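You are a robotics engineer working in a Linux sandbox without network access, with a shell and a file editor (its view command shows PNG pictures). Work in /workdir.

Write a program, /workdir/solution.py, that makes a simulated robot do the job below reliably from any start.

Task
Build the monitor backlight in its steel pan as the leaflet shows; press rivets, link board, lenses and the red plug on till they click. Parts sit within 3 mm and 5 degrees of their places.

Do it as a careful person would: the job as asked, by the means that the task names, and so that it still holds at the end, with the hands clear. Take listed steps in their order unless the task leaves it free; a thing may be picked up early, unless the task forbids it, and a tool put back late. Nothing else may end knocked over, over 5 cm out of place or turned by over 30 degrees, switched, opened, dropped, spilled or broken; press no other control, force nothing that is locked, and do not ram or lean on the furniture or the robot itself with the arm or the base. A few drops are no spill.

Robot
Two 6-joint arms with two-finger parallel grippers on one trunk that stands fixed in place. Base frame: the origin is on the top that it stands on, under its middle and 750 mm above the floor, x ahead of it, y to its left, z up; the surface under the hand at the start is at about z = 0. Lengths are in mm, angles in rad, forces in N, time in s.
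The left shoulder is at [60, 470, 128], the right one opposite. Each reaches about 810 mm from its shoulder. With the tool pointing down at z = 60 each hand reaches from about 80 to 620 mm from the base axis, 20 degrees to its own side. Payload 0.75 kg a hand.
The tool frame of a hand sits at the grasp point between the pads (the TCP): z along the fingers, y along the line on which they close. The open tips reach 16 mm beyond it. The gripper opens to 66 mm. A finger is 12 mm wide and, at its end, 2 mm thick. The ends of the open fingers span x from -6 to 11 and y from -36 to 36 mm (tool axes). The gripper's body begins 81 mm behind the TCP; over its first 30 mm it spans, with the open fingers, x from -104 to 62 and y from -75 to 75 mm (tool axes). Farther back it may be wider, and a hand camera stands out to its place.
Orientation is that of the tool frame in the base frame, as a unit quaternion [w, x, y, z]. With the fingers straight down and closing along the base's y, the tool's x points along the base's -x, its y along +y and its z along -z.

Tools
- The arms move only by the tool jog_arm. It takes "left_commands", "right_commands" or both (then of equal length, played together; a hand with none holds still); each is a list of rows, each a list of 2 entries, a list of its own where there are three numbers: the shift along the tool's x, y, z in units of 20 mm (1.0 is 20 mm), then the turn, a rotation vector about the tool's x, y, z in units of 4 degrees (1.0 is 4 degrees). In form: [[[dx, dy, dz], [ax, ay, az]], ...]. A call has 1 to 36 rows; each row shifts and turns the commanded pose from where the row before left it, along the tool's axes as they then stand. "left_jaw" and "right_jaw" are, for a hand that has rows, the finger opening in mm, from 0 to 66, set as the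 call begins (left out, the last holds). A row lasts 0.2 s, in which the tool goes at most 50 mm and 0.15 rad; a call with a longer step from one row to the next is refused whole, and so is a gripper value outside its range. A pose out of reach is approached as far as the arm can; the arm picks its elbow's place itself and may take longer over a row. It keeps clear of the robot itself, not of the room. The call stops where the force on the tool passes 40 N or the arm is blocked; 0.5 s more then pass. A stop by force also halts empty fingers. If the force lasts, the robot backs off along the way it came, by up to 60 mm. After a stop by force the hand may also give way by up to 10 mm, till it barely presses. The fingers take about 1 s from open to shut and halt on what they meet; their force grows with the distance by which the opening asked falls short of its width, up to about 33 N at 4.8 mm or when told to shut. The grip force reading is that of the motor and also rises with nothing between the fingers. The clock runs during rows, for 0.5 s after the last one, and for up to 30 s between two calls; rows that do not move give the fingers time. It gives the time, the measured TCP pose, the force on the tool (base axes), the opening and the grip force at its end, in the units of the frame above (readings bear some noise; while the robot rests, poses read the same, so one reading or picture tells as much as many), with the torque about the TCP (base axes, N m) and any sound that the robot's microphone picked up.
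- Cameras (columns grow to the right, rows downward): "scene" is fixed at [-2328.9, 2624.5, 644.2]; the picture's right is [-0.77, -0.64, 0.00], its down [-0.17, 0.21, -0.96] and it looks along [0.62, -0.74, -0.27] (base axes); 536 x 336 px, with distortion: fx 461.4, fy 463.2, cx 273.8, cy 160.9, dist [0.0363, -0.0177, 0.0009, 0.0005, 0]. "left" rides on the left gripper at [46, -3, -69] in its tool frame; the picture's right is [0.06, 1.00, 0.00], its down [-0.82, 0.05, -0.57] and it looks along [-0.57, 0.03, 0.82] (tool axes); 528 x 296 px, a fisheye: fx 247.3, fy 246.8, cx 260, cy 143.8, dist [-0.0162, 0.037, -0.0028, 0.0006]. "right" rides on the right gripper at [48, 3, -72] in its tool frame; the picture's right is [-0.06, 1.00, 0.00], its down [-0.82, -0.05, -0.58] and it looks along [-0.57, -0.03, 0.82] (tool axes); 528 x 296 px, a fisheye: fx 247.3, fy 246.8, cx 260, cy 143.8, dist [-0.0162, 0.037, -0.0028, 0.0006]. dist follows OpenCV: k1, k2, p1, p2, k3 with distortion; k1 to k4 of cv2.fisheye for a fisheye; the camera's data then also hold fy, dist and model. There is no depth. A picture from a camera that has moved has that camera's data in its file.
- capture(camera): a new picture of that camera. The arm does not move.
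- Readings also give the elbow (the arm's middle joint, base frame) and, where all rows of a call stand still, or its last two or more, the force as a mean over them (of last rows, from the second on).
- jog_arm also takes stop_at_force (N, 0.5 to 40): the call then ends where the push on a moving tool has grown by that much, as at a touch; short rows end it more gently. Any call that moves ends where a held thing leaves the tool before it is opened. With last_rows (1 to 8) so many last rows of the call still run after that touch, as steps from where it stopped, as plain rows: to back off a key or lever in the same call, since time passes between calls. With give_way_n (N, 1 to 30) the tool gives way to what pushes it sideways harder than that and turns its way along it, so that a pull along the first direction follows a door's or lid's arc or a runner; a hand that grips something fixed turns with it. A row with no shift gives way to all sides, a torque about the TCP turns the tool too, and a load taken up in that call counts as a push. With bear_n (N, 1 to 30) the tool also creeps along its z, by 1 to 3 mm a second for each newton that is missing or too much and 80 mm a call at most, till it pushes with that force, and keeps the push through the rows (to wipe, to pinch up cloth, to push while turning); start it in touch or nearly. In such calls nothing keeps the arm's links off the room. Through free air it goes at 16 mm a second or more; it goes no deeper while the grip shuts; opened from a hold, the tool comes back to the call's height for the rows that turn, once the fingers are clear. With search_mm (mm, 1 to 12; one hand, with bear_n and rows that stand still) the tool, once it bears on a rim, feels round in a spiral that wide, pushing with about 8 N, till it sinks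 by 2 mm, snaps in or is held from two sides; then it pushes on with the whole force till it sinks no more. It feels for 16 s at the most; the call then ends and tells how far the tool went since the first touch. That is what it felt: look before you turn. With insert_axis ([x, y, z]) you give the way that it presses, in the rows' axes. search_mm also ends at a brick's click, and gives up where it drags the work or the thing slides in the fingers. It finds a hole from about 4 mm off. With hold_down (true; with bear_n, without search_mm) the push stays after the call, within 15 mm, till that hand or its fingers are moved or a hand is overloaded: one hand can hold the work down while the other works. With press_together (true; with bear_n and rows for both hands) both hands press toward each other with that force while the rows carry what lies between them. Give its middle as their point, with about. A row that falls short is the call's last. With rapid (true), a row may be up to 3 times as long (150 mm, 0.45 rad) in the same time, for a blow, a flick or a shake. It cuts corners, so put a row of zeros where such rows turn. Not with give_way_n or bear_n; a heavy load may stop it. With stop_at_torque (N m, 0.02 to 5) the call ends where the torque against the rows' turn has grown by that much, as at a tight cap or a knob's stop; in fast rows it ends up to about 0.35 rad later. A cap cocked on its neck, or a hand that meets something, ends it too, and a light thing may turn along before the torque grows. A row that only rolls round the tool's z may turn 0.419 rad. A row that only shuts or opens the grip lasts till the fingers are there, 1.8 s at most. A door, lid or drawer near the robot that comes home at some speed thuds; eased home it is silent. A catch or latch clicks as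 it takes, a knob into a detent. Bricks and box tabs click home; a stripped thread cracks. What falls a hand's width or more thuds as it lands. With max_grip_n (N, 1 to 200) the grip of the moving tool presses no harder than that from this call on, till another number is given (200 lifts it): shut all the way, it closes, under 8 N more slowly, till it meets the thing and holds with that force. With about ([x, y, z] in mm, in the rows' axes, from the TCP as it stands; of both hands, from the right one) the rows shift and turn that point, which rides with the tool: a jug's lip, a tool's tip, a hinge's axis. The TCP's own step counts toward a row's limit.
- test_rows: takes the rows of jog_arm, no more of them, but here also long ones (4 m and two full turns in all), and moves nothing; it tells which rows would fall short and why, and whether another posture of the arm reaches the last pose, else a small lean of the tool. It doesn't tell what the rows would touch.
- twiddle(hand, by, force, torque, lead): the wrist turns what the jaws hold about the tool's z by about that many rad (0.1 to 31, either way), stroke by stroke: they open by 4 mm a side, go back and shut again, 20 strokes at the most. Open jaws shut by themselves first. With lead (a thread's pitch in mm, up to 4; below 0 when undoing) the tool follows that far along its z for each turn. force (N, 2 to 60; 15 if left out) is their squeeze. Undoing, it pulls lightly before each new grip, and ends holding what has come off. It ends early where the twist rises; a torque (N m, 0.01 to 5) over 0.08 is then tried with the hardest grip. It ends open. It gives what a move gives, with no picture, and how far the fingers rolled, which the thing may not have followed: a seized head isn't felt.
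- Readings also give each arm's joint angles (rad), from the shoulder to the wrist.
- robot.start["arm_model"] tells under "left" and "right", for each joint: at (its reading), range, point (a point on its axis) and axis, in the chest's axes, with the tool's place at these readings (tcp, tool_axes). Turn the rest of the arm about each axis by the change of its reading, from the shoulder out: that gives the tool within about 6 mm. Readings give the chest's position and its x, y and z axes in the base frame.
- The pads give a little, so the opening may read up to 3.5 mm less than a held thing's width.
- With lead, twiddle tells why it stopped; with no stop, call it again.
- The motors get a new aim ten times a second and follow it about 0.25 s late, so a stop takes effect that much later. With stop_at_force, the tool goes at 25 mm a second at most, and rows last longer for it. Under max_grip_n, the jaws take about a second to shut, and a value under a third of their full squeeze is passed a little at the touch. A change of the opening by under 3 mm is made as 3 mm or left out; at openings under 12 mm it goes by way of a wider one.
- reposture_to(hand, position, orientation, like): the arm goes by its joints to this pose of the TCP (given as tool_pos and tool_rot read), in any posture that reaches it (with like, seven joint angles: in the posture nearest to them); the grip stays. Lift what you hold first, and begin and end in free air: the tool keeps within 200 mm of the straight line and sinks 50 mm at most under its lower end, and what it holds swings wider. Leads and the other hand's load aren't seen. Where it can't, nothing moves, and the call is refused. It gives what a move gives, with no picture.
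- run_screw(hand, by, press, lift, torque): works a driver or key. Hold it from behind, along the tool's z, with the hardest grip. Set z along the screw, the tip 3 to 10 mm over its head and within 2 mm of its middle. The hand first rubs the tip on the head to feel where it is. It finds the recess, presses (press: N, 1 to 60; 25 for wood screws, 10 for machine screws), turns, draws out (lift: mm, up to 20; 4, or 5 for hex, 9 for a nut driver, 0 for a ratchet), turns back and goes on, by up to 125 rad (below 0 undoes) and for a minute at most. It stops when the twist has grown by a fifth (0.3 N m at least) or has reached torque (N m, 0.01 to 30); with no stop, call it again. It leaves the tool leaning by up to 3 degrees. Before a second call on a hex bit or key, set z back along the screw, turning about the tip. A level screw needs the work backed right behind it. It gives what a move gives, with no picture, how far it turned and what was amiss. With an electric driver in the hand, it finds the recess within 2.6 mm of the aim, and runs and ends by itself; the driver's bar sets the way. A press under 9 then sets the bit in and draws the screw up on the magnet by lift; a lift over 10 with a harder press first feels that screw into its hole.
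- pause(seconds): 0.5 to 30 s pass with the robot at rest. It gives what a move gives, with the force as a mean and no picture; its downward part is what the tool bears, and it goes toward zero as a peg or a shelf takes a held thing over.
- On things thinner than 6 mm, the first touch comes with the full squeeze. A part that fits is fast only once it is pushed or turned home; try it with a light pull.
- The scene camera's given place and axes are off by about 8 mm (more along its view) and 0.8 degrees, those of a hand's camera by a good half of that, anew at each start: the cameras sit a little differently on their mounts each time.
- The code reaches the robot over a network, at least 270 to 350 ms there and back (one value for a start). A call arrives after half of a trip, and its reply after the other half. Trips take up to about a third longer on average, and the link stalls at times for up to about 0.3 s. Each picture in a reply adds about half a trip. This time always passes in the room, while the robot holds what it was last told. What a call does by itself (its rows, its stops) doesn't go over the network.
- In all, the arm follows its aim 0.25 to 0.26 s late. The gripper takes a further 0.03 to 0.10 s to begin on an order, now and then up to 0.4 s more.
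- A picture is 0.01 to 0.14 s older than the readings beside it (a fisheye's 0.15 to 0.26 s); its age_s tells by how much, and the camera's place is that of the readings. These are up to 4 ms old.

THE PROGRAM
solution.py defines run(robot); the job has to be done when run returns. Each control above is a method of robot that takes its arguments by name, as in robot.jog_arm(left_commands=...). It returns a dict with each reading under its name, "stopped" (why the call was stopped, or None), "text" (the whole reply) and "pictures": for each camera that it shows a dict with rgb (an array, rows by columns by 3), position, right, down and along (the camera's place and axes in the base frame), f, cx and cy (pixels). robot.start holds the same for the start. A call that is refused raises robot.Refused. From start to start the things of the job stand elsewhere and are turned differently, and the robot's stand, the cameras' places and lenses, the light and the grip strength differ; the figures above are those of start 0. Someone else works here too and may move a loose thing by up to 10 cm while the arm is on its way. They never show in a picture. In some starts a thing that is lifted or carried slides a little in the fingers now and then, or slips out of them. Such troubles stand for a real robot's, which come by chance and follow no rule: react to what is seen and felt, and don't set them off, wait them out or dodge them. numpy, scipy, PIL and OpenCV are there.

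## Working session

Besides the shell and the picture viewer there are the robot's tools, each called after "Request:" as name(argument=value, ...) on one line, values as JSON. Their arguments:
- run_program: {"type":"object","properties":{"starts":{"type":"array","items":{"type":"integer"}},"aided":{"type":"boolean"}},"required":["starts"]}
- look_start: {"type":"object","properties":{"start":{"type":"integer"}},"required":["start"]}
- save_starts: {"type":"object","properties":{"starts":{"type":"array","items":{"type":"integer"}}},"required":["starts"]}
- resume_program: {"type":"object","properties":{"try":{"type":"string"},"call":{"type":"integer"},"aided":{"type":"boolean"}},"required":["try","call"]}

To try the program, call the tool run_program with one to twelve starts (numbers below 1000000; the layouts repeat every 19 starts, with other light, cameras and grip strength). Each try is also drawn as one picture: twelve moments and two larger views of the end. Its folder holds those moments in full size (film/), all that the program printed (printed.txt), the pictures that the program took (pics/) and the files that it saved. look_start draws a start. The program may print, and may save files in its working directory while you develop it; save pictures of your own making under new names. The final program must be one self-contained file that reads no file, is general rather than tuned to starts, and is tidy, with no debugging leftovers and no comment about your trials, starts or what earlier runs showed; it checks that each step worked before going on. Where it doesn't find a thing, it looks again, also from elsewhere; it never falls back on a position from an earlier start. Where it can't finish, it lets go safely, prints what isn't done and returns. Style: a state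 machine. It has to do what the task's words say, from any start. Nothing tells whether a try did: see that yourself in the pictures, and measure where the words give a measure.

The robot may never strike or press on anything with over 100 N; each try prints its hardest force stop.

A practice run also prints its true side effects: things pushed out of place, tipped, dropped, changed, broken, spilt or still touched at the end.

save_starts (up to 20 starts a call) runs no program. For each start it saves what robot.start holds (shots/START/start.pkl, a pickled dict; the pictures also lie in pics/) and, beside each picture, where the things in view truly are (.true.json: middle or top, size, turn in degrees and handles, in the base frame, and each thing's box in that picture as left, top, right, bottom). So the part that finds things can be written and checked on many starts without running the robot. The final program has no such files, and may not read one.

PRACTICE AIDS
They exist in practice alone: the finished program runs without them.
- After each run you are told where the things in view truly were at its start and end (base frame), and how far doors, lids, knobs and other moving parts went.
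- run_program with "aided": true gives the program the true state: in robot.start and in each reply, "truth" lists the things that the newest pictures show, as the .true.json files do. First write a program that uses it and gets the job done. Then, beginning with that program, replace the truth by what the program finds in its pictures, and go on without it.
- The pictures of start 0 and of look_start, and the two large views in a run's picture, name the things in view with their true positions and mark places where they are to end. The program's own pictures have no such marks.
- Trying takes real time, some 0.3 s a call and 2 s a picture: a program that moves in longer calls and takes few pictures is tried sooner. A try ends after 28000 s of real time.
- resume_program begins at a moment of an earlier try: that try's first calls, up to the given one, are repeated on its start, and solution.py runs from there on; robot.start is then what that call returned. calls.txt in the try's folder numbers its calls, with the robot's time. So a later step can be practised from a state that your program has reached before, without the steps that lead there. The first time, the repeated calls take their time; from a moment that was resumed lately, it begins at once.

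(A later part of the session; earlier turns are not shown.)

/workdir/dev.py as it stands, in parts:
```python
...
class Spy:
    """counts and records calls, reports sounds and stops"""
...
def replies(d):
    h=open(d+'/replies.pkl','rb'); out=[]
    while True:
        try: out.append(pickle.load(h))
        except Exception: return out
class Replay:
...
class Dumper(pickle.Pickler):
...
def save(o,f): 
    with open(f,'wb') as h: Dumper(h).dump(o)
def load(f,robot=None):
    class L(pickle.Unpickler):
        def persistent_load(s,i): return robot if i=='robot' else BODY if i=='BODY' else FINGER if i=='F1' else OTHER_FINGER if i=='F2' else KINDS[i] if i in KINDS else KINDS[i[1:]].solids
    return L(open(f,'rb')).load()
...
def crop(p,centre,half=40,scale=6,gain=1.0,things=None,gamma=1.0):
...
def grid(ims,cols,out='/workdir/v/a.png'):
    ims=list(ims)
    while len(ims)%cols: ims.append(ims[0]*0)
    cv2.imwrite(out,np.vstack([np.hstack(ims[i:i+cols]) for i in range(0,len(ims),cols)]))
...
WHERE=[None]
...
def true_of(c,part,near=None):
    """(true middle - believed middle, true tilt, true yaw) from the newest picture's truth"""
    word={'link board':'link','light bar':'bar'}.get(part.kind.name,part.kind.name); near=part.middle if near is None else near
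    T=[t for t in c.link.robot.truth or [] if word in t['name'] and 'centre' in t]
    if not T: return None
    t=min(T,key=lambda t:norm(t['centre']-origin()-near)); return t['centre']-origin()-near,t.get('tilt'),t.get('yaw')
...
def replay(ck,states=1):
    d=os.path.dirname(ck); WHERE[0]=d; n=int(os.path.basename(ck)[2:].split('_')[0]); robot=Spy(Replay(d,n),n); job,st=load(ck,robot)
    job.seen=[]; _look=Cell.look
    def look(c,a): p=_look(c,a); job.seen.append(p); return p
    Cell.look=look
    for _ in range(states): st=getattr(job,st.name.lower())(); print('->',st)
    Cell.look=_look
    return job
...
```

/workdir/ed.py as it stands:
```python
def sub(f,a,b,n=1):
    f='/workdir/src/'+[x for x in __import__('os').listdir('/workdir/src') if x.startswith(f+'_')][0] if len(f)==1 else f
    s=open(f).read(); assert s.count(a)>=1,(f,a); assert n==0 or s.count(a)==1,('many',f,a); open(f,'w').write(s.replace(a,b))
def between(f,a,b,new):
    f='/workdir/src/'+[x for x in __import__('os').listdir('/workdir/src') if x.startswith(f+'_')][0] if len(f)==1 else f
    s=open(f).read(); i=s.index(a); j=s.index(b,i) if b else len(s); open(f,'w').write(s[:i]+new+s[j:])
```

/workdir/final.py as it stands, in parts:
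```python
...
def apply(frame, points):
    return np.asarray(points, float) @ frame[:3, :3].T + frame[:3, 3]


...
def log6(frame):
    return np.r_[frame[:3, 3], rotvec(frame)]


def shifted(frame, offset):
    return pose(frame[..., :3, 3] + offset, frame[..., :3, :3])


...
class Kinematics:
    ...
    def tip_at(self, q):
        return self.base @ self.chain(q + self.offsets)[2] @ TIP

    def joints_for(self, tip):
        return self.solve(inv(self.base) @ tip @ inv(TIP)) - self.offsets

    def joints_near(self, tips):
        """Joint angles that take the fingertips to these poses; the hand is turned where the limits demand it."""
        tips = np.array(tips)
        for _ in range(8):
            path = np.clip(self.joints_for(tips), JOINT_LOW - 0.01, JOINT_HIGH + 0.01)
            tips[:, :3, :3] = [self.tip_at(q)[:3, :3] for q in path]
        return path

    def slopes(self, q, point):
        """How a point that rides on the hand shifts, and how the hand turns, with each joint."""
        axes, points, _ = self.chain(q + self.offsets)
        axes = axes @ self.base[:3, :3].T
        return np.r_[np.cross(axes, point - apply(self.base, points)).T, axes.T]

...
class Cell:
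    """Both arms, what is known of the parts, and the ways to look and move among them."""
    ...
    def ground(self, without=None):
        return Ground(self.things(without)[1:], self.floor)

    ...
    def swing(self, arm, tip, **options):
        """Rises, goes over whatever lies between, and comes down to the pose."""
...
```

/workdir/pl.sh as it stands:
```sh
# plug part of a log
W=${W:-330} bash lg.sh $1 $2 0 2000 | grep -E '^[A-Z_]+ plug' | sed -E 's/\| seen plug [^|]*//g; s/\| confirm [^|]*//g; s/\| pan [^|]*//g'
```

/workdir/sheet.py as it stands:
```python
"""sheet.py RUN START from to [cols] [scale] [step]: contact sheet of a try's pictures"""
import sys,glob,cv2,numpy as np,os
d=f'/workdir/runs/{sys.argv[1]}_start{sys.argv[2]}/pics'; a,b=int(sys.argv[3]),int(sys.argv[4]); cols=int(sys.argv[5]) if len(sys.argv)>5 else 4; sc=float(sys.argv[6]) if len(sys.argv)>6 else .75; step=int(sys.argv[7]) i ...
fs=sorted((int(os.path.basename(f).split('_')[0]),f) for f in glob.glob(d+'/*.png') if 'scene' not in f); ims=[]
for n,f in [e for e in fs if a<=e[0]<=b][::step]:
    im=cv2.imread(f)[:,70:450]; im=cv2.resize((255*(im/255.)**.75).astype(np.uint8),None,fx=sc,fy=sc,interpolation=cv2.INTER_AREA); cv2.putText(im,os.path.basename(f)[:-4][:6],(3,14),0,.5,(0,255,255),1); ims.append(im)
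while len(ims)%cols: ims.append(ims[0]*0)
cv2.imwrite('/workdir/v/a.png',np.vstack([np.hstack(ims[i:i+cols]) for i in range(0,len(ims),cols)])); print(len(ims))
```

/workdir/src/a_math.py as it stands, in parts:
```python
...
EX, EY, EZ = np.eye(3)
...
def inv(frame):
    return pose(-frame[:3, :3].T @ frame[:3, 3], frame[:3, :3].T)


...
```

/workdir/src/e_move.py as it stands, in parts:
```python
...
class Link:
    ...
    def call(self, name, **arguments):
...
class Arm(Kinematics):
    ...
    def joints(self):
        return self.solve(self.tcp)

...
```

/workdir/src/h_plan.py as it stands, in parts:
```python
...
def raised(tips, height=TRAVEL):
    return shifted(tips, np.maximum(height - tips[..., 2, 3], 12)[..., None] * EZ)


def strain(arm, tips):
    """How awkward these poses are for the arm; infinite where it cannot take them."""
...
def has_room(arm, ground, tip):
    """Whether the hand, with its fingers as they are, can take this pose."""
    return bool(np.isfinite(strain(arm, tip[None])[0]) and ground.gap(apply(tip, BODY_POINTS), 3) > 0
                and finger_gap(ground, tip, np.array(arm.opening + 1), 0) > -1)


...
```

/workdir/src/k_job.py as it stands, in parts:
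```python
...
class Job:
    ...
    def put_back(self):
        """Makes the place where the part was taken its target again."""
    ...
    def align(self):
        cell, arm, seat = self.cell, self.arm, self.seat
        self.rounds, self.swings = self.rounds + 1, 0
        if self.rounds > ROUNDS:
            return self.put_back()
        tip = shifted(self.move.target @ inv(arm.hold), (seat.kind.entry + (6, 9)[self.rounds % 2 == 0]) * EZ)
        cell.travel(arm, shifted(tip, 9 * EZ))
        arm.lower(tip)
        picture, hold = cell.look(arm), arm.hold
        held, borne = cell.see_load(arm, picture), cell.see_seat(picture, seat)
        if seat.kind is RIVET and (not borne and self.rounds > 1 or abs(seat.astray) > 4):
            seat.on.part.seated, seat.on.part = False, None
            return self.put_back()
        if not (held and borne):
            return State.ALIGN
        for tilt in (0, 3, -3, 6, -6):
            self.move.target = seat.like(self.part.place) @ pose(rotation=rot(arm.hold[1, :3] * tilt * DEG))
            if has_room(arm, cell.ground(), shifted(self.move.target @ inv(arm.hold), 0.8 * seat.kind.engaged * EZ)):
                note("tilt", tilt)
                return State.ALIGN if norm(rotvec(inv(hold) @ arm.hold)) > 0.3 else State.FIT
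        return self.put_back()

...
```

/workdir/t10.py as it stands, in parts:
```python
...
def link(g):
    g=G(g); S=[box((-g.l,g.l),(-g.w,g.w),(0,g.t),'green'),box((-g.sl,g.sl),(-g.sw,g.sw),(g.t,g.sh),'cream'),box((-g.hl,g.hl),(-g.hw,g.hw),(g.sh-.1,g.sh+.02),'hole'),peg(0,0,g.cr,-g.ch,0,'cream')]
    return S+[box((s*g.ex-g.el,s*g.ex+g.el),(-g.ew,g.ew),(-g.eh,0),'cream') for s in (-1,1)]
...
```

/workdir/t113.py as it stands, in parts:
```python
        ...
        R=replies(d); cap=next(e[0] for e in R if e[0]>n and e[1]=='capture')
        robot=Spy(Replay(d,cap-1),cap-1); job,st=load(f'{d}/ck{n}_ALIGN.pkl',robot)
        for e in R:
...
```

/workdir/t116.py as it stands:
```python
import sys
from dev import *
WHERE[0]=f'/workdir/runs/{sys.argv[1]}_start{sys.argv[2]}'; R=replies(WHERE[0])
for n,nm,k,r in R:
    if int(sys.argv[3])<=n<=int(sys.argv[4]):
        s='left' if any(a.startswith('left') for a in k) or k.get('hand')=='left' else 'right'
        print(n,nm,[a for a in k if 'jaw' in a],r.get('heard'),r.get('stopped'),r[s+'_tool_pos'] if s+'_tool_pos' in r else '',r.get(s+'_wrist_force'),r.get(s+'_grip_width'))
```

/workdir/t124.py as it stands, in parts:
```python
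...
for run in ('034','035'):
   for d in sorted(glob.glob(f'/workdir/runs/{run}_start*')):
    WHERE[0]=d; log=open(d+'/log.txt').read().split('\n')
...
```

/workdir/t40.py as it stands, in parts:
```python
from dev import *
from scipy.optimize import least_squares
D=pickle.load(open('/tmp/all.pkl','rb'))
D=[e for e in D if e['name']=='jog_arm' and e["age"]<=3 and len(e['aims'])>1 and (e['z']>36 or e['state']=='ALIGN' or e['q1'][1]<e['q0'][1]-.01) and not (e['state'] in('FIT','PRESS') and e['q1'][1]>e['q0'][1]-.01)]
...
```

View /workdir/v/a.png

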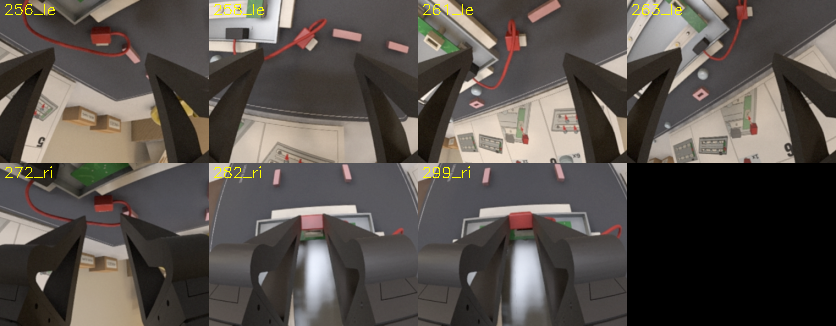

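```bash
cd /workdir && python3 sheet.py 037 190 280 375 4 0.7; grep -n "n=242" -A42 runs/037_start190/log.txt | cut -c1-200
```

```text
20
157:ALIGN plug n=242 t=505.4
158-    lower [0.25 0.07 1.44] [ 4.97 10.43  6.8   1.83  2.54  5.38]
159-    held 0.74 [-3.19  0.67 -1.8   0.21 -5.37 -0.31]
160-    pan 0.94 268 [-0.29  0.02] [0.01 0.  ]
161-    bearer 0.93 103 [ 0.08  0.01 -0.  ] off [ 0.08  0.01 -0.  ]
162-    tilt 0
163-    belief [ 0.8 88.1 50.7] tilt 5 truth [-0.8  3.9 -1.7] 16 cpu 1.5
164-FIT plug n=247 t=517.6
165-    lower [ 1.65 -0.29 -0.06] [ 5.13 10.38  6.91  1.79  2.46  5.42]
166-    lower [-0.69  1.58 -0.86] [ 5.07 10.28  6.91  1.75  2.48  5.48]
167-    lower [ 0.5  -1.25  0.4 ] [ 5.12 10.33  6.92  1.76  2.44  5.45]
168-    tap [0. 0.] [ 0.5  -1.25 10.2 ] [-2.02  1.28  4.17]
169-PUSH plug n=258 t=535.9
170-    push 16 [-2.58  1.23  3.54] False
171-    push 23 [-2.21  0.71  2.78] False
172-    push 30 [-1.87 -1.24  0.28] False
173-    held 0.86 [ 1.97 -0.57 -2.15 -0.12 38.94 -0.06]
174-    in? True [-2.76  5.41  4.8  37.45 -0.6   0.68] False
175-ALIGN plug n=263 t=542.1
176-    lower [-0.08  0.47 -4.88] [ 5.07 12.48  6.73  1.75  2.43  5.45]
177-    held 0.86 [-1.15  0.35  1.36  0.02 -6.24 -0.37]
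178-    pan 0.21 500 [-0.03  0.01] [0.04 0.02]
179-    belief [-0.  91.  47.1] tilt 7 truth [-1.  -0.  -1.1] 7 cpu 1.5
180-ALIGN plug n=272 t=576.2
181-    lower [ 0.92 -2.42 -3.44] [ 5.32 11.5   6.6   1.74  2.44  5.62]
182-    held 0.58 [-5.33 -0.37 -1.4  -0.61 92.66  0.36]
183-    pan 0.2 500 [ 0.09 -0.  ] [0.14 0.02]
184-    belief [ 0.5 91.5 54. ] tilt 93 truth [-1.5 -5.5 -5. ] 17 cpu 1.3
185-ALIGN plug n=277 t=587.0
186-    lower [  -5.54 -145.42   25.09] [ 5.28 11.39  6.59  1.84  2.44  5.63]
187-    held 0.82 [  -3.39    0.19    2.64    0.43 -109.27    0.46]
188-    pan 0.17 488 [-0.2   0.42] [-0.13  0.44]
189-    belief [ -4.9 -59.1  82.3] tilt 88 truth [-1.1 -1.9 -1.3] 87 cpu 1.4
190-ALIGN plug n=283 t=602.5
191-    belief [ -4.9 -59.1  82.3] tilt 88 truth [-1.1 -1.9 -1.3] 87 cpu 0.0
192-LAY plug n=283 t=602.5
193-    lower [ 0.94 -1.9  -3.52] [ 5.57 11.36  6.36  1.67  2.55  5.26]
194-    lower [-0.24  1.87  3.38] [ 5.55 11.36  6.51  1.67  2.41  5.19]
195-    lower [1.61 0.96 1.53] [ 5.62 11.35  6.58  1.68  2.35  5.15]
196-    lower [ 0.75 -0.36 -0.8 ] [ 5.64 11.33  6.59  1.71  2.32  5.19]
197-    laid [0.11 0.85 2.45]
198-INSPECT plug n=302 t=641.6
199-    seen plug [ 58.94 145.01  19.56] -2.69 [ 0.   -0.87 -0.5 ]
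```

View /workdir/v/a.png

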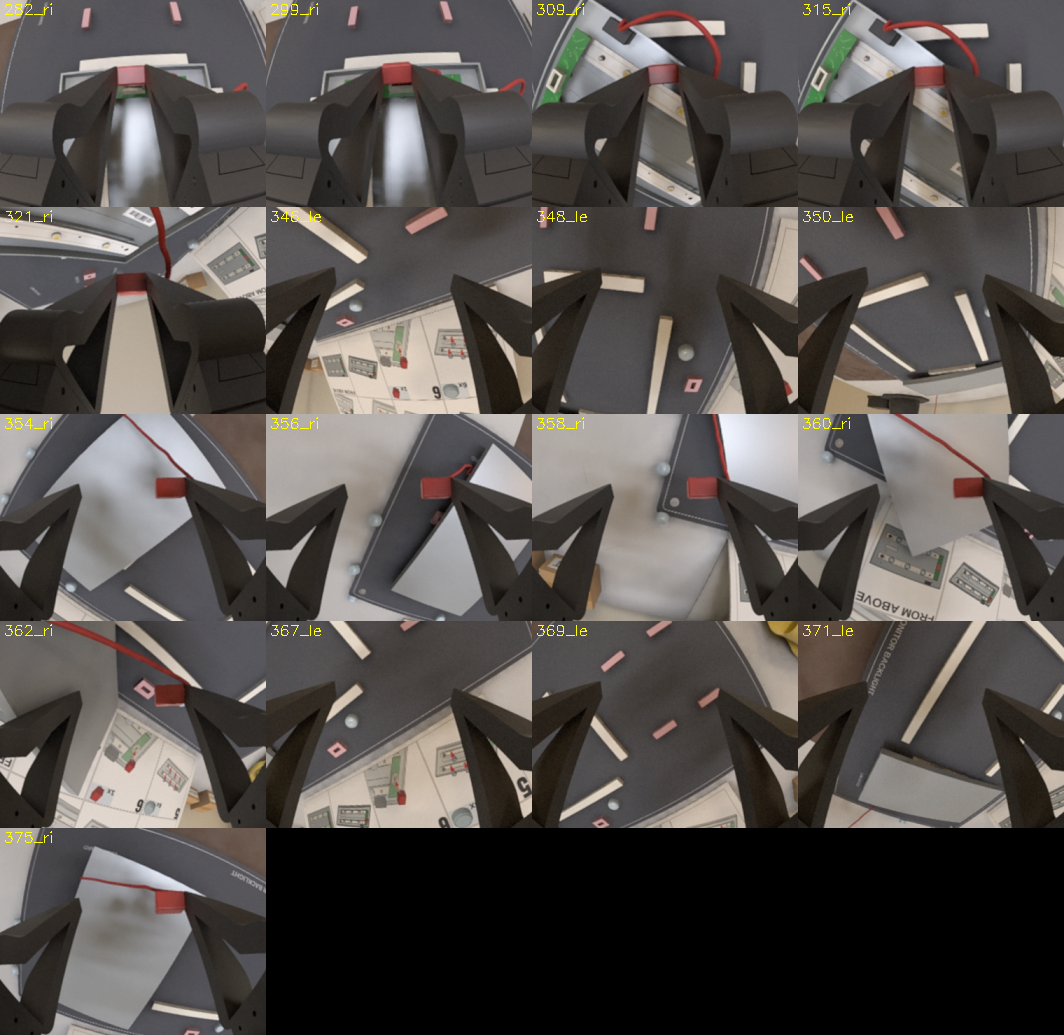

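```bash
cd /workdir && python3 t116.py 037 190 246 272 | cut -c1-200; cat > t129.py <<'E'
from dev import *
job,_=load('runs/037_start190/ck263_ALIGN.pkl'); arm=job.arm; g=job.cell.ground()
lean=lambda t:round(np.arctan2(t[2,0],-t[2,2])/DEG)
tip=shifted(job.move.target@inv(arm.hold),(6.8+9)*EZ)
print(lean(arm.tip),arm.joints.round(2),'->',lean(tip),arm.joints_for(tip).round(2),strain(arm,tip[None]),g.gap(apply(tip,BODY_POINTS),3),has_room(arm,g,tip))
for n,nm,k,r in replies('runs/037_start190'):
    if 240<n<273 and nm!='capture': print(n,np.round(r['right_joint angles'],2),r['clock'])
E
python3 t129.py; cat src/e_move.py | sed -n 60,194p
```

```text
246 jog_arm [] None None [383.8, 69.2, 69.0] [-0.4, -0.3, 1.7] 16.8
247 capture [] None None  None None
248 jog_arm [] None None [387.8, 70.8, 72.0] [4.7, 5.3, -1.6] 16.8
249 reposture_to [] None None [387.9, 70.7, 71.9] [5.0, 5.5, -0.2] 16.8
250 jog_arm [] None None [385.5, 71.3, 65.2] [0.5, 0.2, 2.0] 16.8
251 jog_arm [] None None [385.9, 71.4, 68.1] [0.4, 0.7, -2.9] 16.8
252 reposture_to [] None None [386.5, 71.5, 69.3] [-0.1, 0.8, -3.9] 16.8
253 jog_arm [] None None [386.0, 71.6, 72.1] [2.3, 2.1, -1.4] 16.8
254 jog_arm [] None None [383.2, 73.2, 64.4] [0.9, 0.3, 1.5] 16.8
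255 jog_arm [] None None [385.7, 70.4, 68.3] [-0.5, 0.1, -3.6] 16.8
256 reposture_to [] None None [386.5, 70.3, 69.7] [-0.1, 0.5, -2.8] 16.8
257 jog_arm [] None None [384.3, 70.4, 65.7] [0.3, -0.2, 1.7] 16.8
258 jog_arm [] None None [382.0, 72.9, 59.6] [-1.5, -1.1, 2.0] 16.8
259 jog_arm [] None None [381.4, 72.9, 59.0] [-0.2, 0.2, 14.6] 16.8
260 jog_arm [] None None [381.7, 72.5, 58.3] [0.3, -0.3, 21.4] 16.8
261 jog_arm [] None None [381.9, 70.8, 55.9] [-1.4, -2.1, 28.8] 16.8
262 jog_arm [] None None [381.7, 70.7, 55.8] [-1.8, -3.5, 5.4] 16.8
263 capture [] None None  None None
264 jog_arm [] None None [278.5, -5.2, 73.6] [0.3, -0.2, 0.9] 16.8
265 jog_arm [] None None [287.7, -30.3, 48.8] [1.3, 3.1, 12.3] 16.8
266 jog_arm [] None None [273.7, -25.0, 44.2] [-5.7, 2.8, 13.2] 16.8
267 jog_arm [] None None [272.0, -26.9, 43.8] [-2.4, 8.9, 20.3] 16.8
268 jog_arm [] None None [383.8, 69.9, 68.5] [7.5, 11.3, -1.5] 16.8
269 reposture_to [] None None [385.8, 71.5, 85.5] [-5.6, -9.0, -1.2] 16.8
270 jog_arm [] None None [386.3, 70.0, 74.8] [-1.2, -0.7, 1.7] 16.8
271 jog_arm [] None None [377.5, 77.3, 67.9] [5.8, 10.1, -0.8] 16.8
272 capture [] None None  None None
54 [0.87 0.69 1.42 1.25 0.59 1.45] -> 16 [0.98 1.03 0.44 0.2  1.44 2.49] [1.78] 91.18293701320455 True
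241 [ 1.    0.99  0.    0.77  0.01  0.71 -0.05] 503.8
242 [ 1.    1.    0.    0.77  0.03  0.71 -0.06] 505.4
243 [0.87 0.66 0.   1.35 1.02 0.63 1.7 ] 512.9
244 [0.86 0.66 0.   1.35 1.03 0.63 1.68] 514.1
245 [0.86 0.66 0.   1.35 1.03 0.64 1.68] 515.1
246 [0.87 0.67 0.   1.36 1.05 0.62 1.66] 517.6
248 [0.86 0.67 0.   1.4  1.25 0.6  1.47] 520.9
249 [0.86 0.67 0.   1.4  1.26 0.6  1.46] 521.9
250 [0.86 0.68 0.   1.42 1.3  0.59 1.42] 524.1
251 [0.86 0.67 0.   1.41 1.26 0.6  1.47] 525.3
252 [0.86 0.67 0.   1.4  1.26 0.6  1.47] 526.4
253 [0.86 0.67 0.   1.4  1.25 0.61 1.48] 527.6
254 [0.86 0.68 0.   1.42 1.29 0.59 1.43] 530.0
255 [0.86 0.67 0.   1.42 1.28 0.6  1.45] 531.2
256 [0.86 0.67 0.   1.41 1.27 0.6  1.46] 532.3
257 [0.86 0.67 0.   1.42 1.28 0.59 1.43] 534.7
258 [0.87 0.68 0.   1.42 1.31 0.58 1.4 ] 535.9
259 [0.87 0.69 0.   1.42 1.31 0.58 1.41] 537.4
260 [0.87 0.69 0.   1.42 1.3  0.58 1.42] 538.6
261 [0.87 0.69 0.   1.42 1.27 0.58 1.43] 539.8
262 [0.87 0.69 0.   1.42 1.25 0.59 1.44] 542.1
264 [ 0.9   1.13  0.    0.43  0.74  2.08 -0.37] 551.6
265 [ 0.93  1.16  0.    0.4   0.51  2.16 -1.78] 559.8
266 [0.98 1.17 0.   0.39 0.44 2.17 2.93] 567.9
267 [1.01 1.14 0.   0.42 0.35 2.16 2.75] 569.1
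268 [0.97 1.02 0.   0.46 0.18 1.44 2.5 ] 571.8
269 [0.97 1.03 0.   0.4  0.18 1.48 2.5 ] 572.9
270 [0.97 1.04 0.   0.4  0.18 1.48 2.5 ] 574.4
271 [0.98 1.04 0.   0.42 0.19 1.45 2.49] 576.2
    def tip(self):
        return self.tip_at(self.joints)

    @property
    def opening(self):
        return float(self.reading("grip_width"))

    @property
    def slipped(self):
        return self.load is not None and self.opening < self.gripped - 3

    def command(self, name, **arguments):
        reply = self.link.call(name, **arguments)
        if reply["stopped"] or "now the measured one" in reply["text"]:
            self.aim = self.joints
            raise Interrupted(reply["stopped"] or "out of reach")

    def send(self, aims, speed=40.0, jaw=None, rest=0):
        """Plays joint aims as rows of tool steps, none of them longer than speed (mm)."""
        rows, reached, last = [], [], self.aim
        for aim in aims:
            aim, count, excess = np.minimum(aim, JOINT_HIGH + 0.035), 0, 2      # at a limit the arm changes posture
            while excess > 1:
                count = max(count + 1, int(count * excess))
                frames = [self.chain(q)[2] for q in np.linspace(last, aim, count + 1)]
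                steps = np.array([log6(inv(a) @ b) for a, b in zip(frames, frames[1:])])
                excess = max(np.linalg.norm(steps[:, :3], axis=1).max() / speed,
                             np.linalg.norm(steps[:, 3:], axis=1).max() / 0.14, np.abs(aim - last).max() / count / 0.2)
            rows += [[(step[:3] / 20).tolist(), (step[3:] / (4 * DEG)).tolist()] for step in steps]
            reached += list(np.linspace(last, aim, count + 1)[1:])
            last = aim
        rows, reached = rows + [STILL] * rest, reached + [last] * rest
        options = {} if jaw is None else {f"{self.side}_jaw": float(np.clip(jaw, 0, 66))}
        for first in range(0, len(rows), 36):
            self.command("jog_arm", **{f"{self.side}_commands": rows[first:first + 36]}, **options)
            self.aim = reached[first:first + 36][-1]
        if self.slipped:
            raise Interrupted("the fingers are empty")

    def anchor(self):
        """Makes the robot's aim the one that is kept here, from which rows let it drift."""
        tcp = self.chain(self.aim)[2]
        x, y, z, w = Rotation.from_matrix(tcp[:3, :3]).as_quat().tolist()
        self.command("reposture_to", hand=self.side, position=tcp[:3, 3].tolist(), orientation=[w, x, y, z],
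                     like=list(self.reading("joint angles")))

    def leads(self, q, ways):
        """The matrix that turns the filter's state into each joint's lead; ways are 1, -1 or 0 for at rest."""
        hand = apply(self.tip_at(q), (0, 0, -95))
        return np.c_[np.diag(ways), self.slopes(q, hand)[2] / STIFFNESS, np.eye(6)]

    def scatter(self, q, shift, turn):
        """The covariance of the joints when the fingertips scatter by so many mm and rad."""
        back = np.linalg.pinv(self.slopes(q, self.tip_at(q)[:3, 3]))
        return back @ np.diag(np.repeat([shift, turn], 3) ** 2) @ back.T

    def follow(self, path, **options):
        """Goes through these joint angles."""
        last, aims = self.joints, []
        for q in path:
            lead = self.leads(q, np.sign(q - last) * (np.abs(q - last) > 6e-4)) @ self.drag
            if not aims and np.abs(lead + last - self.aim).max() > 0.008:
                aims.append(self.aim + 0.8 * (lead + last - self.aim))
            aims.append(q + lead)
            last = q
        self.send(aims, **options)

    def rise(self, height, way=EZ, **options):
        """Moves the fingertips up in a straight line."""
        self.follow(self.joints_near(line(self.tip, shifted(self.tip, height * way), 15)), **options)

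    def lower(self, tip, clear=0.0, way=EZ, jaw=None):
        """Comes slowly down to a pose, with every joint turning one way only.

        Where the pose may be in touch with something, it first stops clear above it, to see that it is on course.
        Gives where it stopped.
        """
        poses = shifted(tip, np.outer((0, clear, clear + 6), way))
        end, near, top = self.joints_for(poses)
        ways = np.where(end - top > -1e-3, 1, -1)
        top = near - ways * np.maximum((near - top) * ways, SWING)
        below = (poses[1] - self.tip)[2, 3]
        path = [self.joints_for(shifted(self.tip, below / way[2] * way)), top] if below > 1 else [top]
        for leeway in (0.8, 1.1, np.inf) if clear else (np.inf,):
            self.follow(path, jaw=jaw)
            self.approach(near, ways, np.maximum(1.3 * SWING, (near - top) * ways))
            stop, path = self.tip, [top]
            note("lower", (stop - poses[1])[:3, 3], self.drag[:6] * 1000)
            if norm(np.cross((stop - poses[1])[:3, 3], unit(way))) < leeway:
                break
        if clear:
            self.send([end + self.leads(end, ways) @ self.drag], speed=4)
        return stop

    def approach(self, goal, ways, run_up):
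        """The last stroke to these joint angles, in free air, where what is left over tells of the joints' drag."""
        self.anchor()
        early = (self.joints - goal) * ways > -0.25 * SWING
        if early.any():
            self.follow([np.where(early, goal - ways * run_up, self.joints)])
        kept = np.exp(-np.abs(goal - self.learnt_at).max() / 1.2)
        fade = np.r_[np.ones(7), np.full(6, kept)]
        self.drag, self.doubt, self.learnt_at = self.drag * fade, self.doubt * np.outer(fade, fade), goal
        self.doubt[7:, 7:] += (1.01 - kept ** 2) * self.scatter(goal, 1.2, 0.003)
        leads, start = self.leads(goal, ways), self.joints
        self.send([goal + leads @ self.drag], speed=4)
        telling = np.eye(6)[((self.joints - start) * ways > 0.0015) | ((goal - self.joints) * ways > 0)]
        noise = self.scatter(goal, 0.35, 0.0023) + np.eye(6) * 0.0008 ** 2
        self.learn(telling @ leads, telling @ (self.aim - self.joints), telling @ noise @ telling.T)

    def learn(self, leads, seen, noise):
        miss, cover = seen - leads @ self.drag, leads @ self.doubt @ leads.T + noise
        cover = cover * max(1, miss @ np.linalg.solve(cover, miss) / 25)
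        gain = self.doubt @ leads.T @ np.linalg.inv(cover)
        self.drag, self.doubt = self.drag + gain @ miss, self.doubt - gain @ leads @ self.doubt

    def slide(self, shift):
        """Moves the fingertips by a small shift, making up for what the joints' friction swallows."""
        goal = wish = shifted(self.tip, shift)
        for _ in range(4):
            self.follow([self.joints_for(wish)], speed=3)
            miss = (goal - self.tip)[:3, 3]
            note("slide", miss)
            if norm(miss[:2]) < 0.35:
                break
            wish = shifted(wish, 0.6 * miss)

    def bear(self, force):
        """Pushes down with this force where the fingertips are."""
        q = self.joints
        self.send([q + self.leads(q, np.zeros(6)) @ self.drag - force * self.slopes(q, self.tip[:3, 3])[2] / STIFFNESS],
                  speed=10)

    def jaws(self, opening):
        self.send([], jaw=opening, rest=3)
```

```bash
cd /workdir && cat > t130.py <<'E'
from dev import *
job,_=load('runs/037_start190/ck263_ALIGN.pkl'); arm=job.arm; c=job.cell
tip=shifted(job.move.target@inv(arm.hold),(6.8+9+9)*EZ)
print('tip',tip[:3,3].round(),arm.joints_for(tip).round(2),'start',arm.tip[:3,3].round())
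ends=[t if t[2,3]>TRAVEL-14 else raised(t) for t in (arm.tip,tip)]; print(arm.joints_for(np.array(ends)).round(2)); print(arm.joints_near(ends).round(2))
def follow(path,**o):
    for q in path: print(np.round(q,2),arm.tip_at(q)[:3,3].round())
arm.follow=follow
c.swing(arm,tip)
E
python3 t130.py
```

```text
tip [-0. 92. 67.] [0.98 1.04 0.38 0.19 1.49 2.5 ] start [-3. 93. 45.]
[[0.87 0.69 1.42 1.25 0.59 1.45]
 [0.98 1.04 0.38 0.19 1.49 2.5 ]]
[[0.87 0.69 1.42 1.25 0.59 1.45]
 [0.97 1.19 0.41 0.31 2.16 2.75]]
[0.87 0.66 1.41 1.2  0.6  1.51] [-3. 93. 61.]
[0.87 0.7  1.34 1.15 0.71 1.59] [-21. 102.  58.]
[0.88 0.74 1.27 1.1  0.82 1.66] [-37. 107.  51.]
[0.89 0.77 1.19 1.03 0.94 1.76] [-53. 107.  51.]
[0.9  0.8  1.11 0.96 1.06 1.86] [-67. 104.  51.]
[0.9  0.83 1.03 0.9  1.19 1.96] [-79.  98.  53.]
[0.91 0.86 0.95 0.83 1.31 2.07] [-88.  89.  55.]
[0.92 0.89 0.87 0.77 1.45 2.17] [-96.  77.  56.]
[0.93 0.92 0.78 0.71 1.58 2.27] [-100.   63.   58.]
[0.93 0.96 0.68 0.65 1.71 2.37] [-103.   48.   59.]
[0.94 1.   0.58 0.6  1.85 2.47] [-104.   32.   61.]
[0.95 1.05 0.47 0.54 1.99 2.57] [-102.   15.   62.]
[ 0.86  1.19  0.41  0.92  2.16 -2.8 ] [-115.   -6.   62.]
[ 0.84  1.19  0.41  0.85  2.16 -2.74] [-101.  -15.   53.]
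[ 0.89  1.04  0.54  0.55  2.15 -2.97] [-94. -36.  67.]
[ 0.87  1.19  0.41  0.72  2.16 -2.7 ] [-98. -22.  36.]
[ 0.89  1.19  0.41  0.64  2.16 -2.81] [-100.  -23.   29.]
[ 0.91  1.19  0.41  0.58  2.16 -2.92] [-100.  -25.   23.]
[ 0.92  1.19  0.41  0.51  2.16 -3.01] [-100.  -28.   17.]
[0.94 1.19 0.41 0.46 2.16 3.01] [-99. -30.  13.]
[0.95 1.19 0.41 0.41 2.16 2.93] [-98. -32.  10.]
[0.96 1.19 0.41 0.37 2.16 2.86] [-96. -33.   8.]
[0.97 1.19 0.41 0.31 2.16 2.75] [-94. -36.   5.]
```

```bash
cd /workdir && sed -n 1,16p src/a_math.py; sed -n 96,106p src/a_math.py; grep -n "joints_near" src/*.py; for s in 201 208 207; do echo == $s; W=330 bash pl.sh 037 $s | cut -c1-330; done
```

```text
import copy
from enum import Enum, auto

import cv2
import numpy as np
from scipy.sparse import coo_matrix
from scipy.sparse.csgraph import connected_components
from scipy.spatial import ConvexHull
from scipy.spatial.transform import Rotation

# ---------------------------------------------------------------- rigid motions

DEG = np.pi / 180
EX, EY, EZ = np.eye(3)




def line(start, end, step=30.0):
    """Poses on the straight way from one pose to another, without the first."""
    shift, turn = end[:3, 3] - start[:3, 3], rotvec(inv(start) @ end)
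    count = int(np.ceil(max(norm(shift) / step, norm(turn) / 0.12) - 1e-6))
    return [pose(start[:3, 3] + shift * k / count, start[:3, :3] @ rot(turn * k / count)) for k in range(1, count + 1)]


def note(*words):
    print("   ", *(round(float(w), 2) if isinstance(w, (float, np.floating)) else w for w in words))
src/d_arm.py:61:    def joints_near(self, tips):
src/e_move.py:129:        self.follow(self.joints_near(line(self.tip, shifted(self.tip, height * way), 15)), **options)
src/j_work.py:104:        first, last = arm.joints_near(ends)
src/j_work.py:116:        arm.follow(arm.joints_near(line(start, tips[0]) + tips[1:] + line(tips[-1], tip)), **options)
== 201
INSPECT plug n=172 | cord 0 49.06 2.71 | belief [54.9 138.7 13.6] tilt 89 truth [0.1 0.3 -0.6] 90
GRASP plug n=180 | plan left False 13.63 [-1, 0] 30.8 [141.78 136.93 12.9] | at [-0.78 0.94 -0.56] | grip 17.1 17.8
LAY plug n=190 | laid [0.31 0.16 1.43]
INSPECT plug n=204 | cord 1 48.09 2.95 | belief [139. 138.8 14.3] tilt 63 truth [-0. 0.2 -0.3] 65
GRASP plug n=212 | plan right True 8.47 [-43, 20] 30.8 [0.26 92.25 35.05] | at [-0.27 -0.09 0.34] | grip 16.7 17.8
ALIGN plug n=228 | held 0.77 [-0.02 0.17 -0.36 0. -0.41 -0.16] | bearer 0.97 147 [0.11 -0.07 -0.03] off [0.11 -0.07 -0.03] | belief [4.7 89.9 52.] tilt 0 truth [-0.7 -2.9 -7.] 11
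FIT plug n=233 | tap [0. 0.] [1.6 0.47 13.79] [1.38 2.81 13.41] | tap [0. 0.] [-1.33 0.87 13.34] [-1.15 3.91 12.62] | tap [0. -0.2] [-3.08 -0.61 13.46] [-3.05 0.61 8.48]
PUSH plug n=272 | push 16 [-3.13 0.66 8.38] | push 23 [-2.77 -0.71 7.76] | push 30 [-2.68 -1.9 6.63] | held 0.82 [-1.74 0.9 -0.45 0.44 -0.12 -0.63] | in? True [-1.66 -4.25 6.11 -0.83 0.24 0.99]
ALIGN plug n=277 | held 0.86 [0.06 0.08 0.3 0.15 -0.12 -0.03] | bearer 1.0 165 [0.14 -0.06 -0.02] off [0.14 -0.06 -0.02] | belief [-2.2 92.8 51.8] tilt 0 truth [-1.8 -1.8 -4.8] 15
FIT plug n=283 | tap [0. 0.] [0.07 -0.61 11.5] [0.37 1.74 10.86] | tap [-0.2 0.4] [-0.52 0.52 11.48] [0.62 3.94 10.65] | tap [0. -1.6] [0.18 -1.48 12.51] [0.71 0.4 11.15] | tap [-0.2 -2.2] [-0.05 -3. 14.21] [0.58 -1.5 11.25] | tap [-0.4 1.8] [-0.98 1.37 13.77] [-0.6 3.22 11.2] | tap [-0.8 -0.8] [-1.2 -0.75 13.01] [-1.05 0.05 11.
PUSH plug n=339 | push 16 [0.78 3.59 8.49] | push 23 [0.71 3.57 8.39] | push 30 [0.57 3.5 7.99] | held 0.93 [0.23 -0.01 0.06 0.12 -0.45 0.54] | in? True [0.7 3.74 8.21 -0.5 -0.39 0.43]
ALIGN plug n=344 | held 0.83 [0.35 0.37 -0.38 0.16 -5.03 -0.] | bearer 0.99 167 [0.18 -0.07 -0.02] off [0.18 -0.07 -0.02] | belief [1.3 91.5 51.3] tilt 5 truth [-2.3 -1.5 -5.3] 12
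FIT plug n=350 | tap [0. 0.] [0.45 0.88 11.97] [0.75 0.75 9.59] | tap [0. -1.] [-0.19 -1.42 11.98] [0.2 0.59 10.94] | tap [-0.4 -0.4] [-0. -0.86 11.72] [0.15 0.66 10.56] | [call 369] {'heard': 'snap'} | trial [0.11 -0. 5.18] True
PUSH plug n=369
CHECK plug n=372 | belief [0.4 91.9 37.9] tilt 0 truth [-0.4 0.1 0.1] 2
PRESS plug n=372 | poke [0.08 0.12 2.63] | poke 23 [-0.03 0.85 0.61] True
CHECK plug n=392 | belief [0.4 91.9 37.9] tilt 0 truth [-0.4 0.1 0.1] 0
AUDIT plug n=392 | audit light bar 0.82 | audit light bar 0.7 | audit plug 1.37
FINISH plug n=404 |The backlight is built.
== 208
INSPECT plug n=150 | cord 1 48.49 2.06 | belief [112.6 76.8 13.1] tilt 89 truth [-0.6 0.2 -0.1] 90
GRASP plug n=160 | plan left False 8.43 [-9, -10] 30.8 [102. 52.97 12.9] | at [-1.65 0.68 -1.55] | at [-0.18 -0.23 -0.] | grip 16.8 17.8
LAY plug n=180 | laid [-0.18 -0.56 0.27]
INSPECT plug n=194 | cord 1 49.21 2.79 | belief [104.4 57.3 12.9] tilt 87 truth [-0.4 -0.3 0.1] 90
GRASP plug n=202 | plan left True 2.84 [-47, 40] 23.8 [0.04 92.03 34.89] | at [-1.47 -0.77 1.32] | at [-0.22 -0.57 0.93] | grip 16.8 17.8
ALIGN plug n=216 | held 0.93 [-2.71 -0.2 1.55 0.23 -2.27 0.41] | bearer 0.85 132 [-0.08 0.09 -0.01] off [-0.08 0.09 -0.01] | belief [-0.6 92.3 47.1] tilt 1 truth [-0.4 -0.3 -2.1] 4
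FIT plug n=221 | tap [0. 0.] [0.68 0.03 9.8] [0.25 0.07 7.61] | tap [0. -1.2] [0.08 -1.47 10.63] [0.08 -0.88 7.53] | tap [-0.2 1.2] [-0.8 1.14 9.41] [-1.15 1.16 8.49] | tap [0.2 1.6] [0.36 1.34 10.35] [-0.04 0.85 8.46] | tap [-0.6 -0.6] [0.1 -1.66 11.94] [-0.77 -1.92 7.43] | tap [0. 2.4] [0.42 2.75 11.38] [0.14 2.63 8.1] | tap [
ALIGN plug n=278 | held 0.96 [-0.46 0.09 1.63 0.08 6.11 -0.25] | bearer 0.87 150 [-0.09 0.11 -0.] off [-0.09 0.11 -0.] | belief [-0.5 92.8 51.7] tilt 6 truth [-0.5 -0.8 -0.7] 3
FIT plug n=283 | tap [0. 0.] [-0.27 -0.07 10.04] [-0.08 0.11 5.54]
PUSH plug n=288 | push 16 [-0.1 0.15 3.45] | [call 290] {'heard': 'snap'} | push 23 [-0.2 -0.47 -0.44] True
CHECK plug n=293 | belief [-0.1 92. 37.9] tilt 0 truth [0.1 -1. 0.1] 0
PRESS plug n=293 | poke [-0. -1.38 3.54] | poke 23 [-1.08 -0.36 0.9] True
CHECK plug n=306 | belief [-0.1 92. 37.9] tilt 0 truth [0.1 0. 0.1] 0
AUDIT plug n=306 | audit light bar 0.8 | audit light bar 0.67 | audit plug 1.31
FINISH plug n=314 |The backlight is built.
== 207
INSPECT plug n=46 | cord 1 47.97 2.52 | belief [-1.7 53.2 16.2] tilt 90 truth [-0.3 -0.2 -0.2] 90
GRASP plug n=54 | plan left False 16.11 [-40, -40] 32.5 [102. -51.03 12.9] | at [-0.77 0.54 -0.58] | grip 18.3 19.5
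LAY plug n=71 | laid [-0.04 -0.14 0.6]
INSPECT plug n=91 | cord 1 50.63 1.95 | belief [102.9 -49.6 14.2] tilt 61 truth [0.1 -0.4 -0.2] 61
INSPECT plug n=254 | cord 1 50.36 1.73 | belief [102.8 -49.7 14.2] tilt 62 truth [0.2 -0.3 -0.2] 61
GRASP plug n=263 | plan left True 2.09 [32, -30] 23.8 [0.09 91.97 35.] | at [-0.11 1.38 -0.27] | grip 16.8 17.8
ALIGN plug n=277 | held 0.9 [0.75 -0.14 0.34 -0.24 3.36 0.62] | bearer 0.87 411 [0. 0.17 -0.02] off [0. 0.17 -0.02] | belief [0.6 93.8 47.7] tilt 3 truth [-0.6 0.2 -0.7] 1
FIT plug n=282 | tap [0. 0.] [0.04 -0.32 10.83] [-0.71 -1.33 5.91] | tap [0. 1.] [-0.22 0.91 9.97] [-0.49 0.62 6.86] | tap [0.2 -1.2] [-0.11 -1.8 10.04] [0.01 -1.3 5.33]
PUSH plug n=297 | push 16 [-0.17 -1.34 3.35] | [call 299] {'heard': 'snap'} | push 23 [-0.05 -1.01 0.17] True
CHECK plug n=302 | belief [0. 92.2 38.] tilt 0 truth [-0. -0.2 0.] 1
PRESS plug n=302 | poke [0.56 -1.04 2.1] | poke 23 [-0.09 -0.3 0.51] True
CHECK plug n=320 | belief [0. 92.2 38.] tilt 0 truth [-0. -0.2 0.] 0
AUDIT plug n=320 | audit light bar 0.96 | audit light bar 0.7 | audit plug 1.33
FINISH plug n=328 |The backlight is built.
```

```bash
cd /workdir && python3 - <<'E'
from ed import *
between('d','    def joints_near(','    def slopes(','''    def joints_near(self, tips):
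        """Joint angles that take the fingertips along these poses; the hand is turned where the limits demand it."""
        path = np.unwrap(self.joints_for(np.array(tips)), axis=0)
        for q, tip in zip(path, tips):
            inside = np.clip(q, JOINT_LOW, JOINT_HIGH)
            if np.abs(q - inside).max() > 0.01:
                q[:] = least_squares(lambda v: log6(inv(tip) @ self.tip_at(v)) * np.repeat([1, 30], 3), inside,
                                     bounds=(JOINT_LOW - 0.01, JOINT_HIGH + 0.01), max_nfev=20).x
        return path

''')
sub('a','from scipy.sparse import coo','from scipy.optimize import least_squares\nfrom scipy.sparse import coo')
sub('j','''        first, last = arm.joints_near(ends)
''','''        first, last = (arm.joints_near(pair)[1] for pair in zip((start, tip), ends))
''')
E
python3 t130.py; cat > t131.py <<'E'
import sys
from dev import *
ims=[]
for ck in sys.argv[1:]:
    job=replay(f'runs/{ck}_ALIGN.pkl'); p=job.seen[-1]; part=job.part; e=true_of(job.cell,part); print(e)
    a=job.arm; print('hold in tip',apply(a.hold,PLUG.core).round(1),'planned',apply(inv(job.move.grasp),PLUG.core).round(1))
    ims+=[crop(p,part.middle,(60,50),4,gamma=.7),crop(p,part.middle,(60,50),4,gamma=.7,things=[part.thing,job.seat.on.part.thing])]
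grid(ims,2)
E
python3 t131.py 037_start201/ck228 037_start190/ck242 2>&1 | grep -v lower
```

```text
tip [-0. 92. 67.] [0.98 1.04 0.38 0.19 1.49 2.5 ] start [-3. 93. 45.]
[[0.87 0.69 1.42 1.25 0.59 1.45]
 [0.98 1.04 0.38 0.19 1.49 2.5 ]]
[[0.87 0.69 1.42 1.25 0.59 1.45]
 [0.98 1.03 0.41 0.2  1.47 2.49]]
[0.87 0.66 1.41 1.2  0.6  1.51] [-3. 93. 61.]
[0.88 0.72 1.3  1.12 0.69 1.58] [-14. 108.  57.]
[0.89 0.76 1.19 1.01 0.78 1.68] [-23. 118.  58.]
[0.91 0.8  1.08 0.9  0.88 1.8 ] [-29. 124.  60.]
[0.92 0.84 0.97 0.78 0.98 1.91] [-32. 125.  60.]
[0.93 0.88 0.86 0.66 1.08 2.03] [-32. 124.  60.]
[0.94 0.91 0.75 0.55 1.18 2.15] [-28. 119.  60.]
[0.96 0.95 0.63 0.43 1.28 2.26] [-21. 112.  62.]
[0.97 0.99 0.51 0.31 1.38 2.38] [-11. 103.  64.]
[0.98 1.03 0.41 0.2  1.47 2.49] [-0. 92. 67.]
[0.98 1.03 0.41 0.2  1.47 2.49] [-0. 92. 67.]
    held 0.77 [-0.02  0.17 -0.36  0.   -0.41 -0.16]
    pan 0.91 500 [ 0.01 -0.06] [0.43 0.19]
    bearer 0.97 147 [ 0.11 -0.07 -0.03] off [ 0.11 -0.07 -0.03]
    tilt 0
-> State.FIT
(array([-0.69, -2.86, -6.96]), 11, -90.0)
hold in tip [ 0.   0.2 -2.3] planned [-1. -0. -2.]
    held 0.74 [-3.19  0.67 -1.8   0.21 -5.37 -0.31]
    pan 0.94 268 [-0.29  0.02] [0.01 0.  ]
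    bearer 0.93 103 [ 0.08  0.01 -0.  ] off [ 0.08  0.01 -0.  ]
    tilt 0
-> State.FIT
(array([-0.78,  3.89, -1.68]), 16, -90.0)
hold in tip [-4.4  0.7  0.6] planned [-1. -0.  3.]
```

View /workdir/v/a.png

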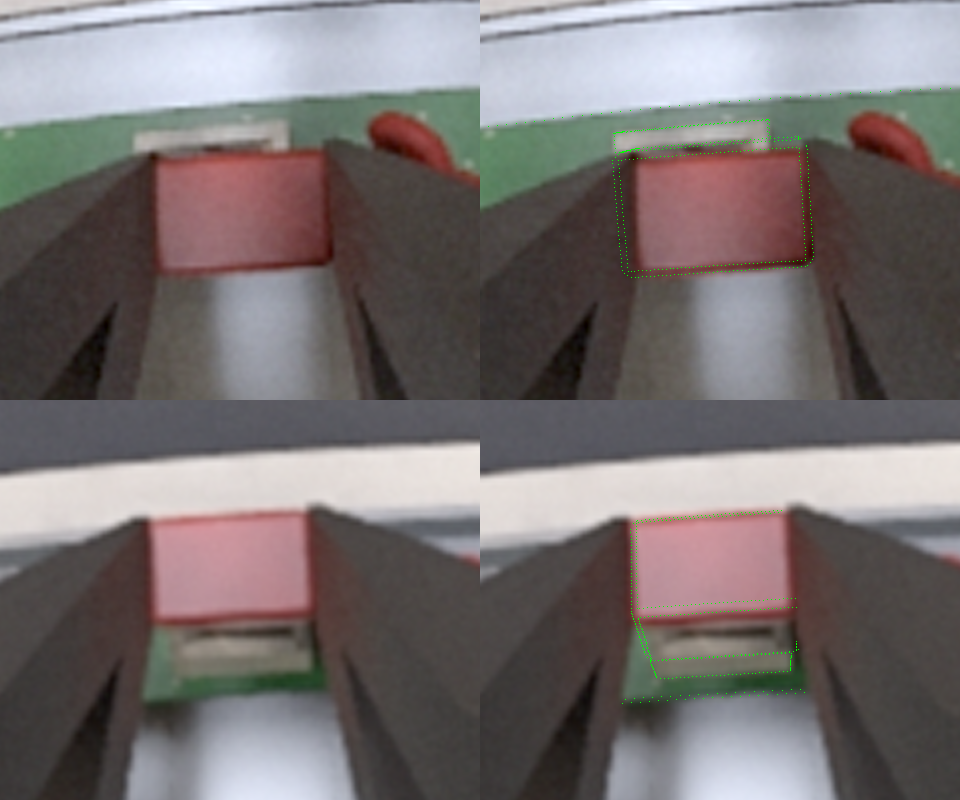

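```bash
cd /workdir && python3 - <<'E'
from ed import *
sub('k','''        if self.rounds > ROUNDS:
            return self.put_back()
        tip = shifted(self.move.target @ inv(arm.hold), (seat.kind.entry + (6, 9)[self.rounds % 2 == 0]) * EZ)
''','''        tip = shifted(self.move.target @ inv(arm.hold), (seat.kind.entry + (6, 9)[self.rounds % 2 == 0]) * EZ)
        if self.rounds > ROUNDS or self.rounds > 1 and not has_room(arm, cell.ground(), shifted(tip, -6 * EZ)):
            return self.put_back()
''')
E
grep -n "class Patch" -A48 src/i_find.py; grep -n "class Fit" -A75 src/b_vision.py; cat > t132.py <<'E'
from dev import *
import contextlib,sys
os.makedirs('/tmp/hold',exist_ok=True)
class Stop(Exception): pass
def grab(c,arm,picture):
    e=true_of(c,arm.load); save((c,arm,picture,arm.load.middle+e[0],e[1]),f'/tmp/hold/{tag}.pkl'); raise Stop
Cell.see_load=grab
for run in sys.argv[1:]:
  for d in sorted(glob.glob(f'/workdir/runs/{run}_start*')):
    for l in open(d+'/log.txt'):
        if l.startswith('ALIGN plug'):
            n=int(l.split('n=')[1].split()[0]); tag=f'{run}_{d.split("start")[1]}_{n}'
            if tag.startswith('037_190') and n>263: continue
            try:
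                WHERE[0]=d; robot=Spy(Replay(d,n),n); job,st=load(f'{d}/ck{n}_ALIGN.pkl',robot); c=job.cell
                while True:
                    k,nm,_,r=robot._r.R[0]
                    if nm=='capture': break
                    c.link.call(nm)
                grab(c,job.arm,c.look(job.arm))
            except Stop: pass
            except Exception as e: print(tag,repr(e))
E
sed -n 1,58p src/e_move.py | grep -n "def call" -A22; export OPENBLAS_NUM_THREADS=1; python3 t132.py 033 034 > /tmp/o1 2>&1 & python3 t132.py 035 037 > /tmp/o2 2>&1; wait; grep -v "^   " /tmp/o1 /tmp/o2 | head; ls /tmp/hold | wc -l
```

```text
347:class Fit:
348-    """Moves things rigidly till their edges lie on those in the pictures.
349-
350-    The motion is a twist in the frame pivot; sigma says how far each part of it may be expected to go.
351-    Results: motion (to be applied from the left), cover (the twist's covariance) and support (0 to 1).
352-    """
353-
354-    def __init__(self, pictures, moving, fixed, pivot, sigma, stages, spacing=3.0, most=500):
355-        twist, prior = np.zeros(6), np.diag(1 / np.array(sigma, float) ** 2)
356-        self.support, self.count, information = 0.0, 0, prior
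357-        for coarse, reach in stages:
358-            motion = pivot @ exp6(twist) @ inv(pivot)
359-            placed = [(solids, motion @ place) for solids, place in moving]
360-            profiles = [Profiles(p, placed, fixed, reach, spacing * coarse, most, coarse) for p in pictures]
361-            profiles = [lines for lines in profiles if len(lines.points)]
362-            if not profiles:
363-                break
364-            slopes = [np.sum(lines.picture.flow(lines.points, pivot @ exp6(twist)) * lines.normals[..., None], 1)
365-                      for lines in profiles]
366-            joined, change = np.vstack(slopes), np.zeros(6)
367-            for leeway in np.geomspace(0.6 * reach, 0.45, 3 + reach) * coarse:
368-                found, weight = np.hstack([lines.measure(s @ change, leeway) for lines, s in zip(profiles, slopes)])
369-                weight = weight / (1 + len(weight) / 100)
370-                information = joined.T @ (joined * weight[:, None]) + prior
371-                change = np.linalg.solve(information, joined.T @ (weight * found) - prior @ twist)
372-            twist = twist + change
373-            self.count = len(found)
374-            self.support = float(np.mean((np.abs(found - joined @ change) < 0.8 * coarse)
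375-                                         & (weight * (1 + len(weight) / 100) * coarse ** 2 > 0.8)))
376-        self.twist, self.motion = twist, pivot @ exp6(twist) @ inv(pivot)
377-        self.cover = np.linalg.inv(information)
19:    def call(self, name, **arguments):
20-        try:
21-            reply = getattr(self.robot, name)(**arguments)
22-        except self.robot.Refused as refusal:
23-            raise Interrupted(str(refusal)) from refusal
24-        self.readings.update({key: value for key, value in reply.items() if key.startswith(("left_", "right_"))})
25-        went_in, came_out = (str(reply.get("heard")).rfind(sound) for sound in ("snap", "pop"))
26-        if went_in != came_out:
27-            self.clicked = went_in > came_out
28-        return reply
29-
30-
31-class Arm(Kinematics):
32-    """Moves the fingertips to poses in the kit's frame, leading each joint by what holds it back.
33-
34-    A Kalman filter keeps track of that: six frictions, the weight that makes the arm sag, six wandering offsets.
35-    """
36-
37-    def __init__(self, side, link):
38-        super().__init__(side)
39-        self.link = link
40-        self.aim = self.learnt_at = self.solve(self.tcp)
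41-        self.drag = np.r_[4.2, 11.6, 8.2, 2.2, 2.2, 4.6, 9500, np.zeros(6)] / 1000
/tmp/o1:033_133_301 KeyError('right')
/tmp/o1:033_144_431 KeyError('right')
65
```

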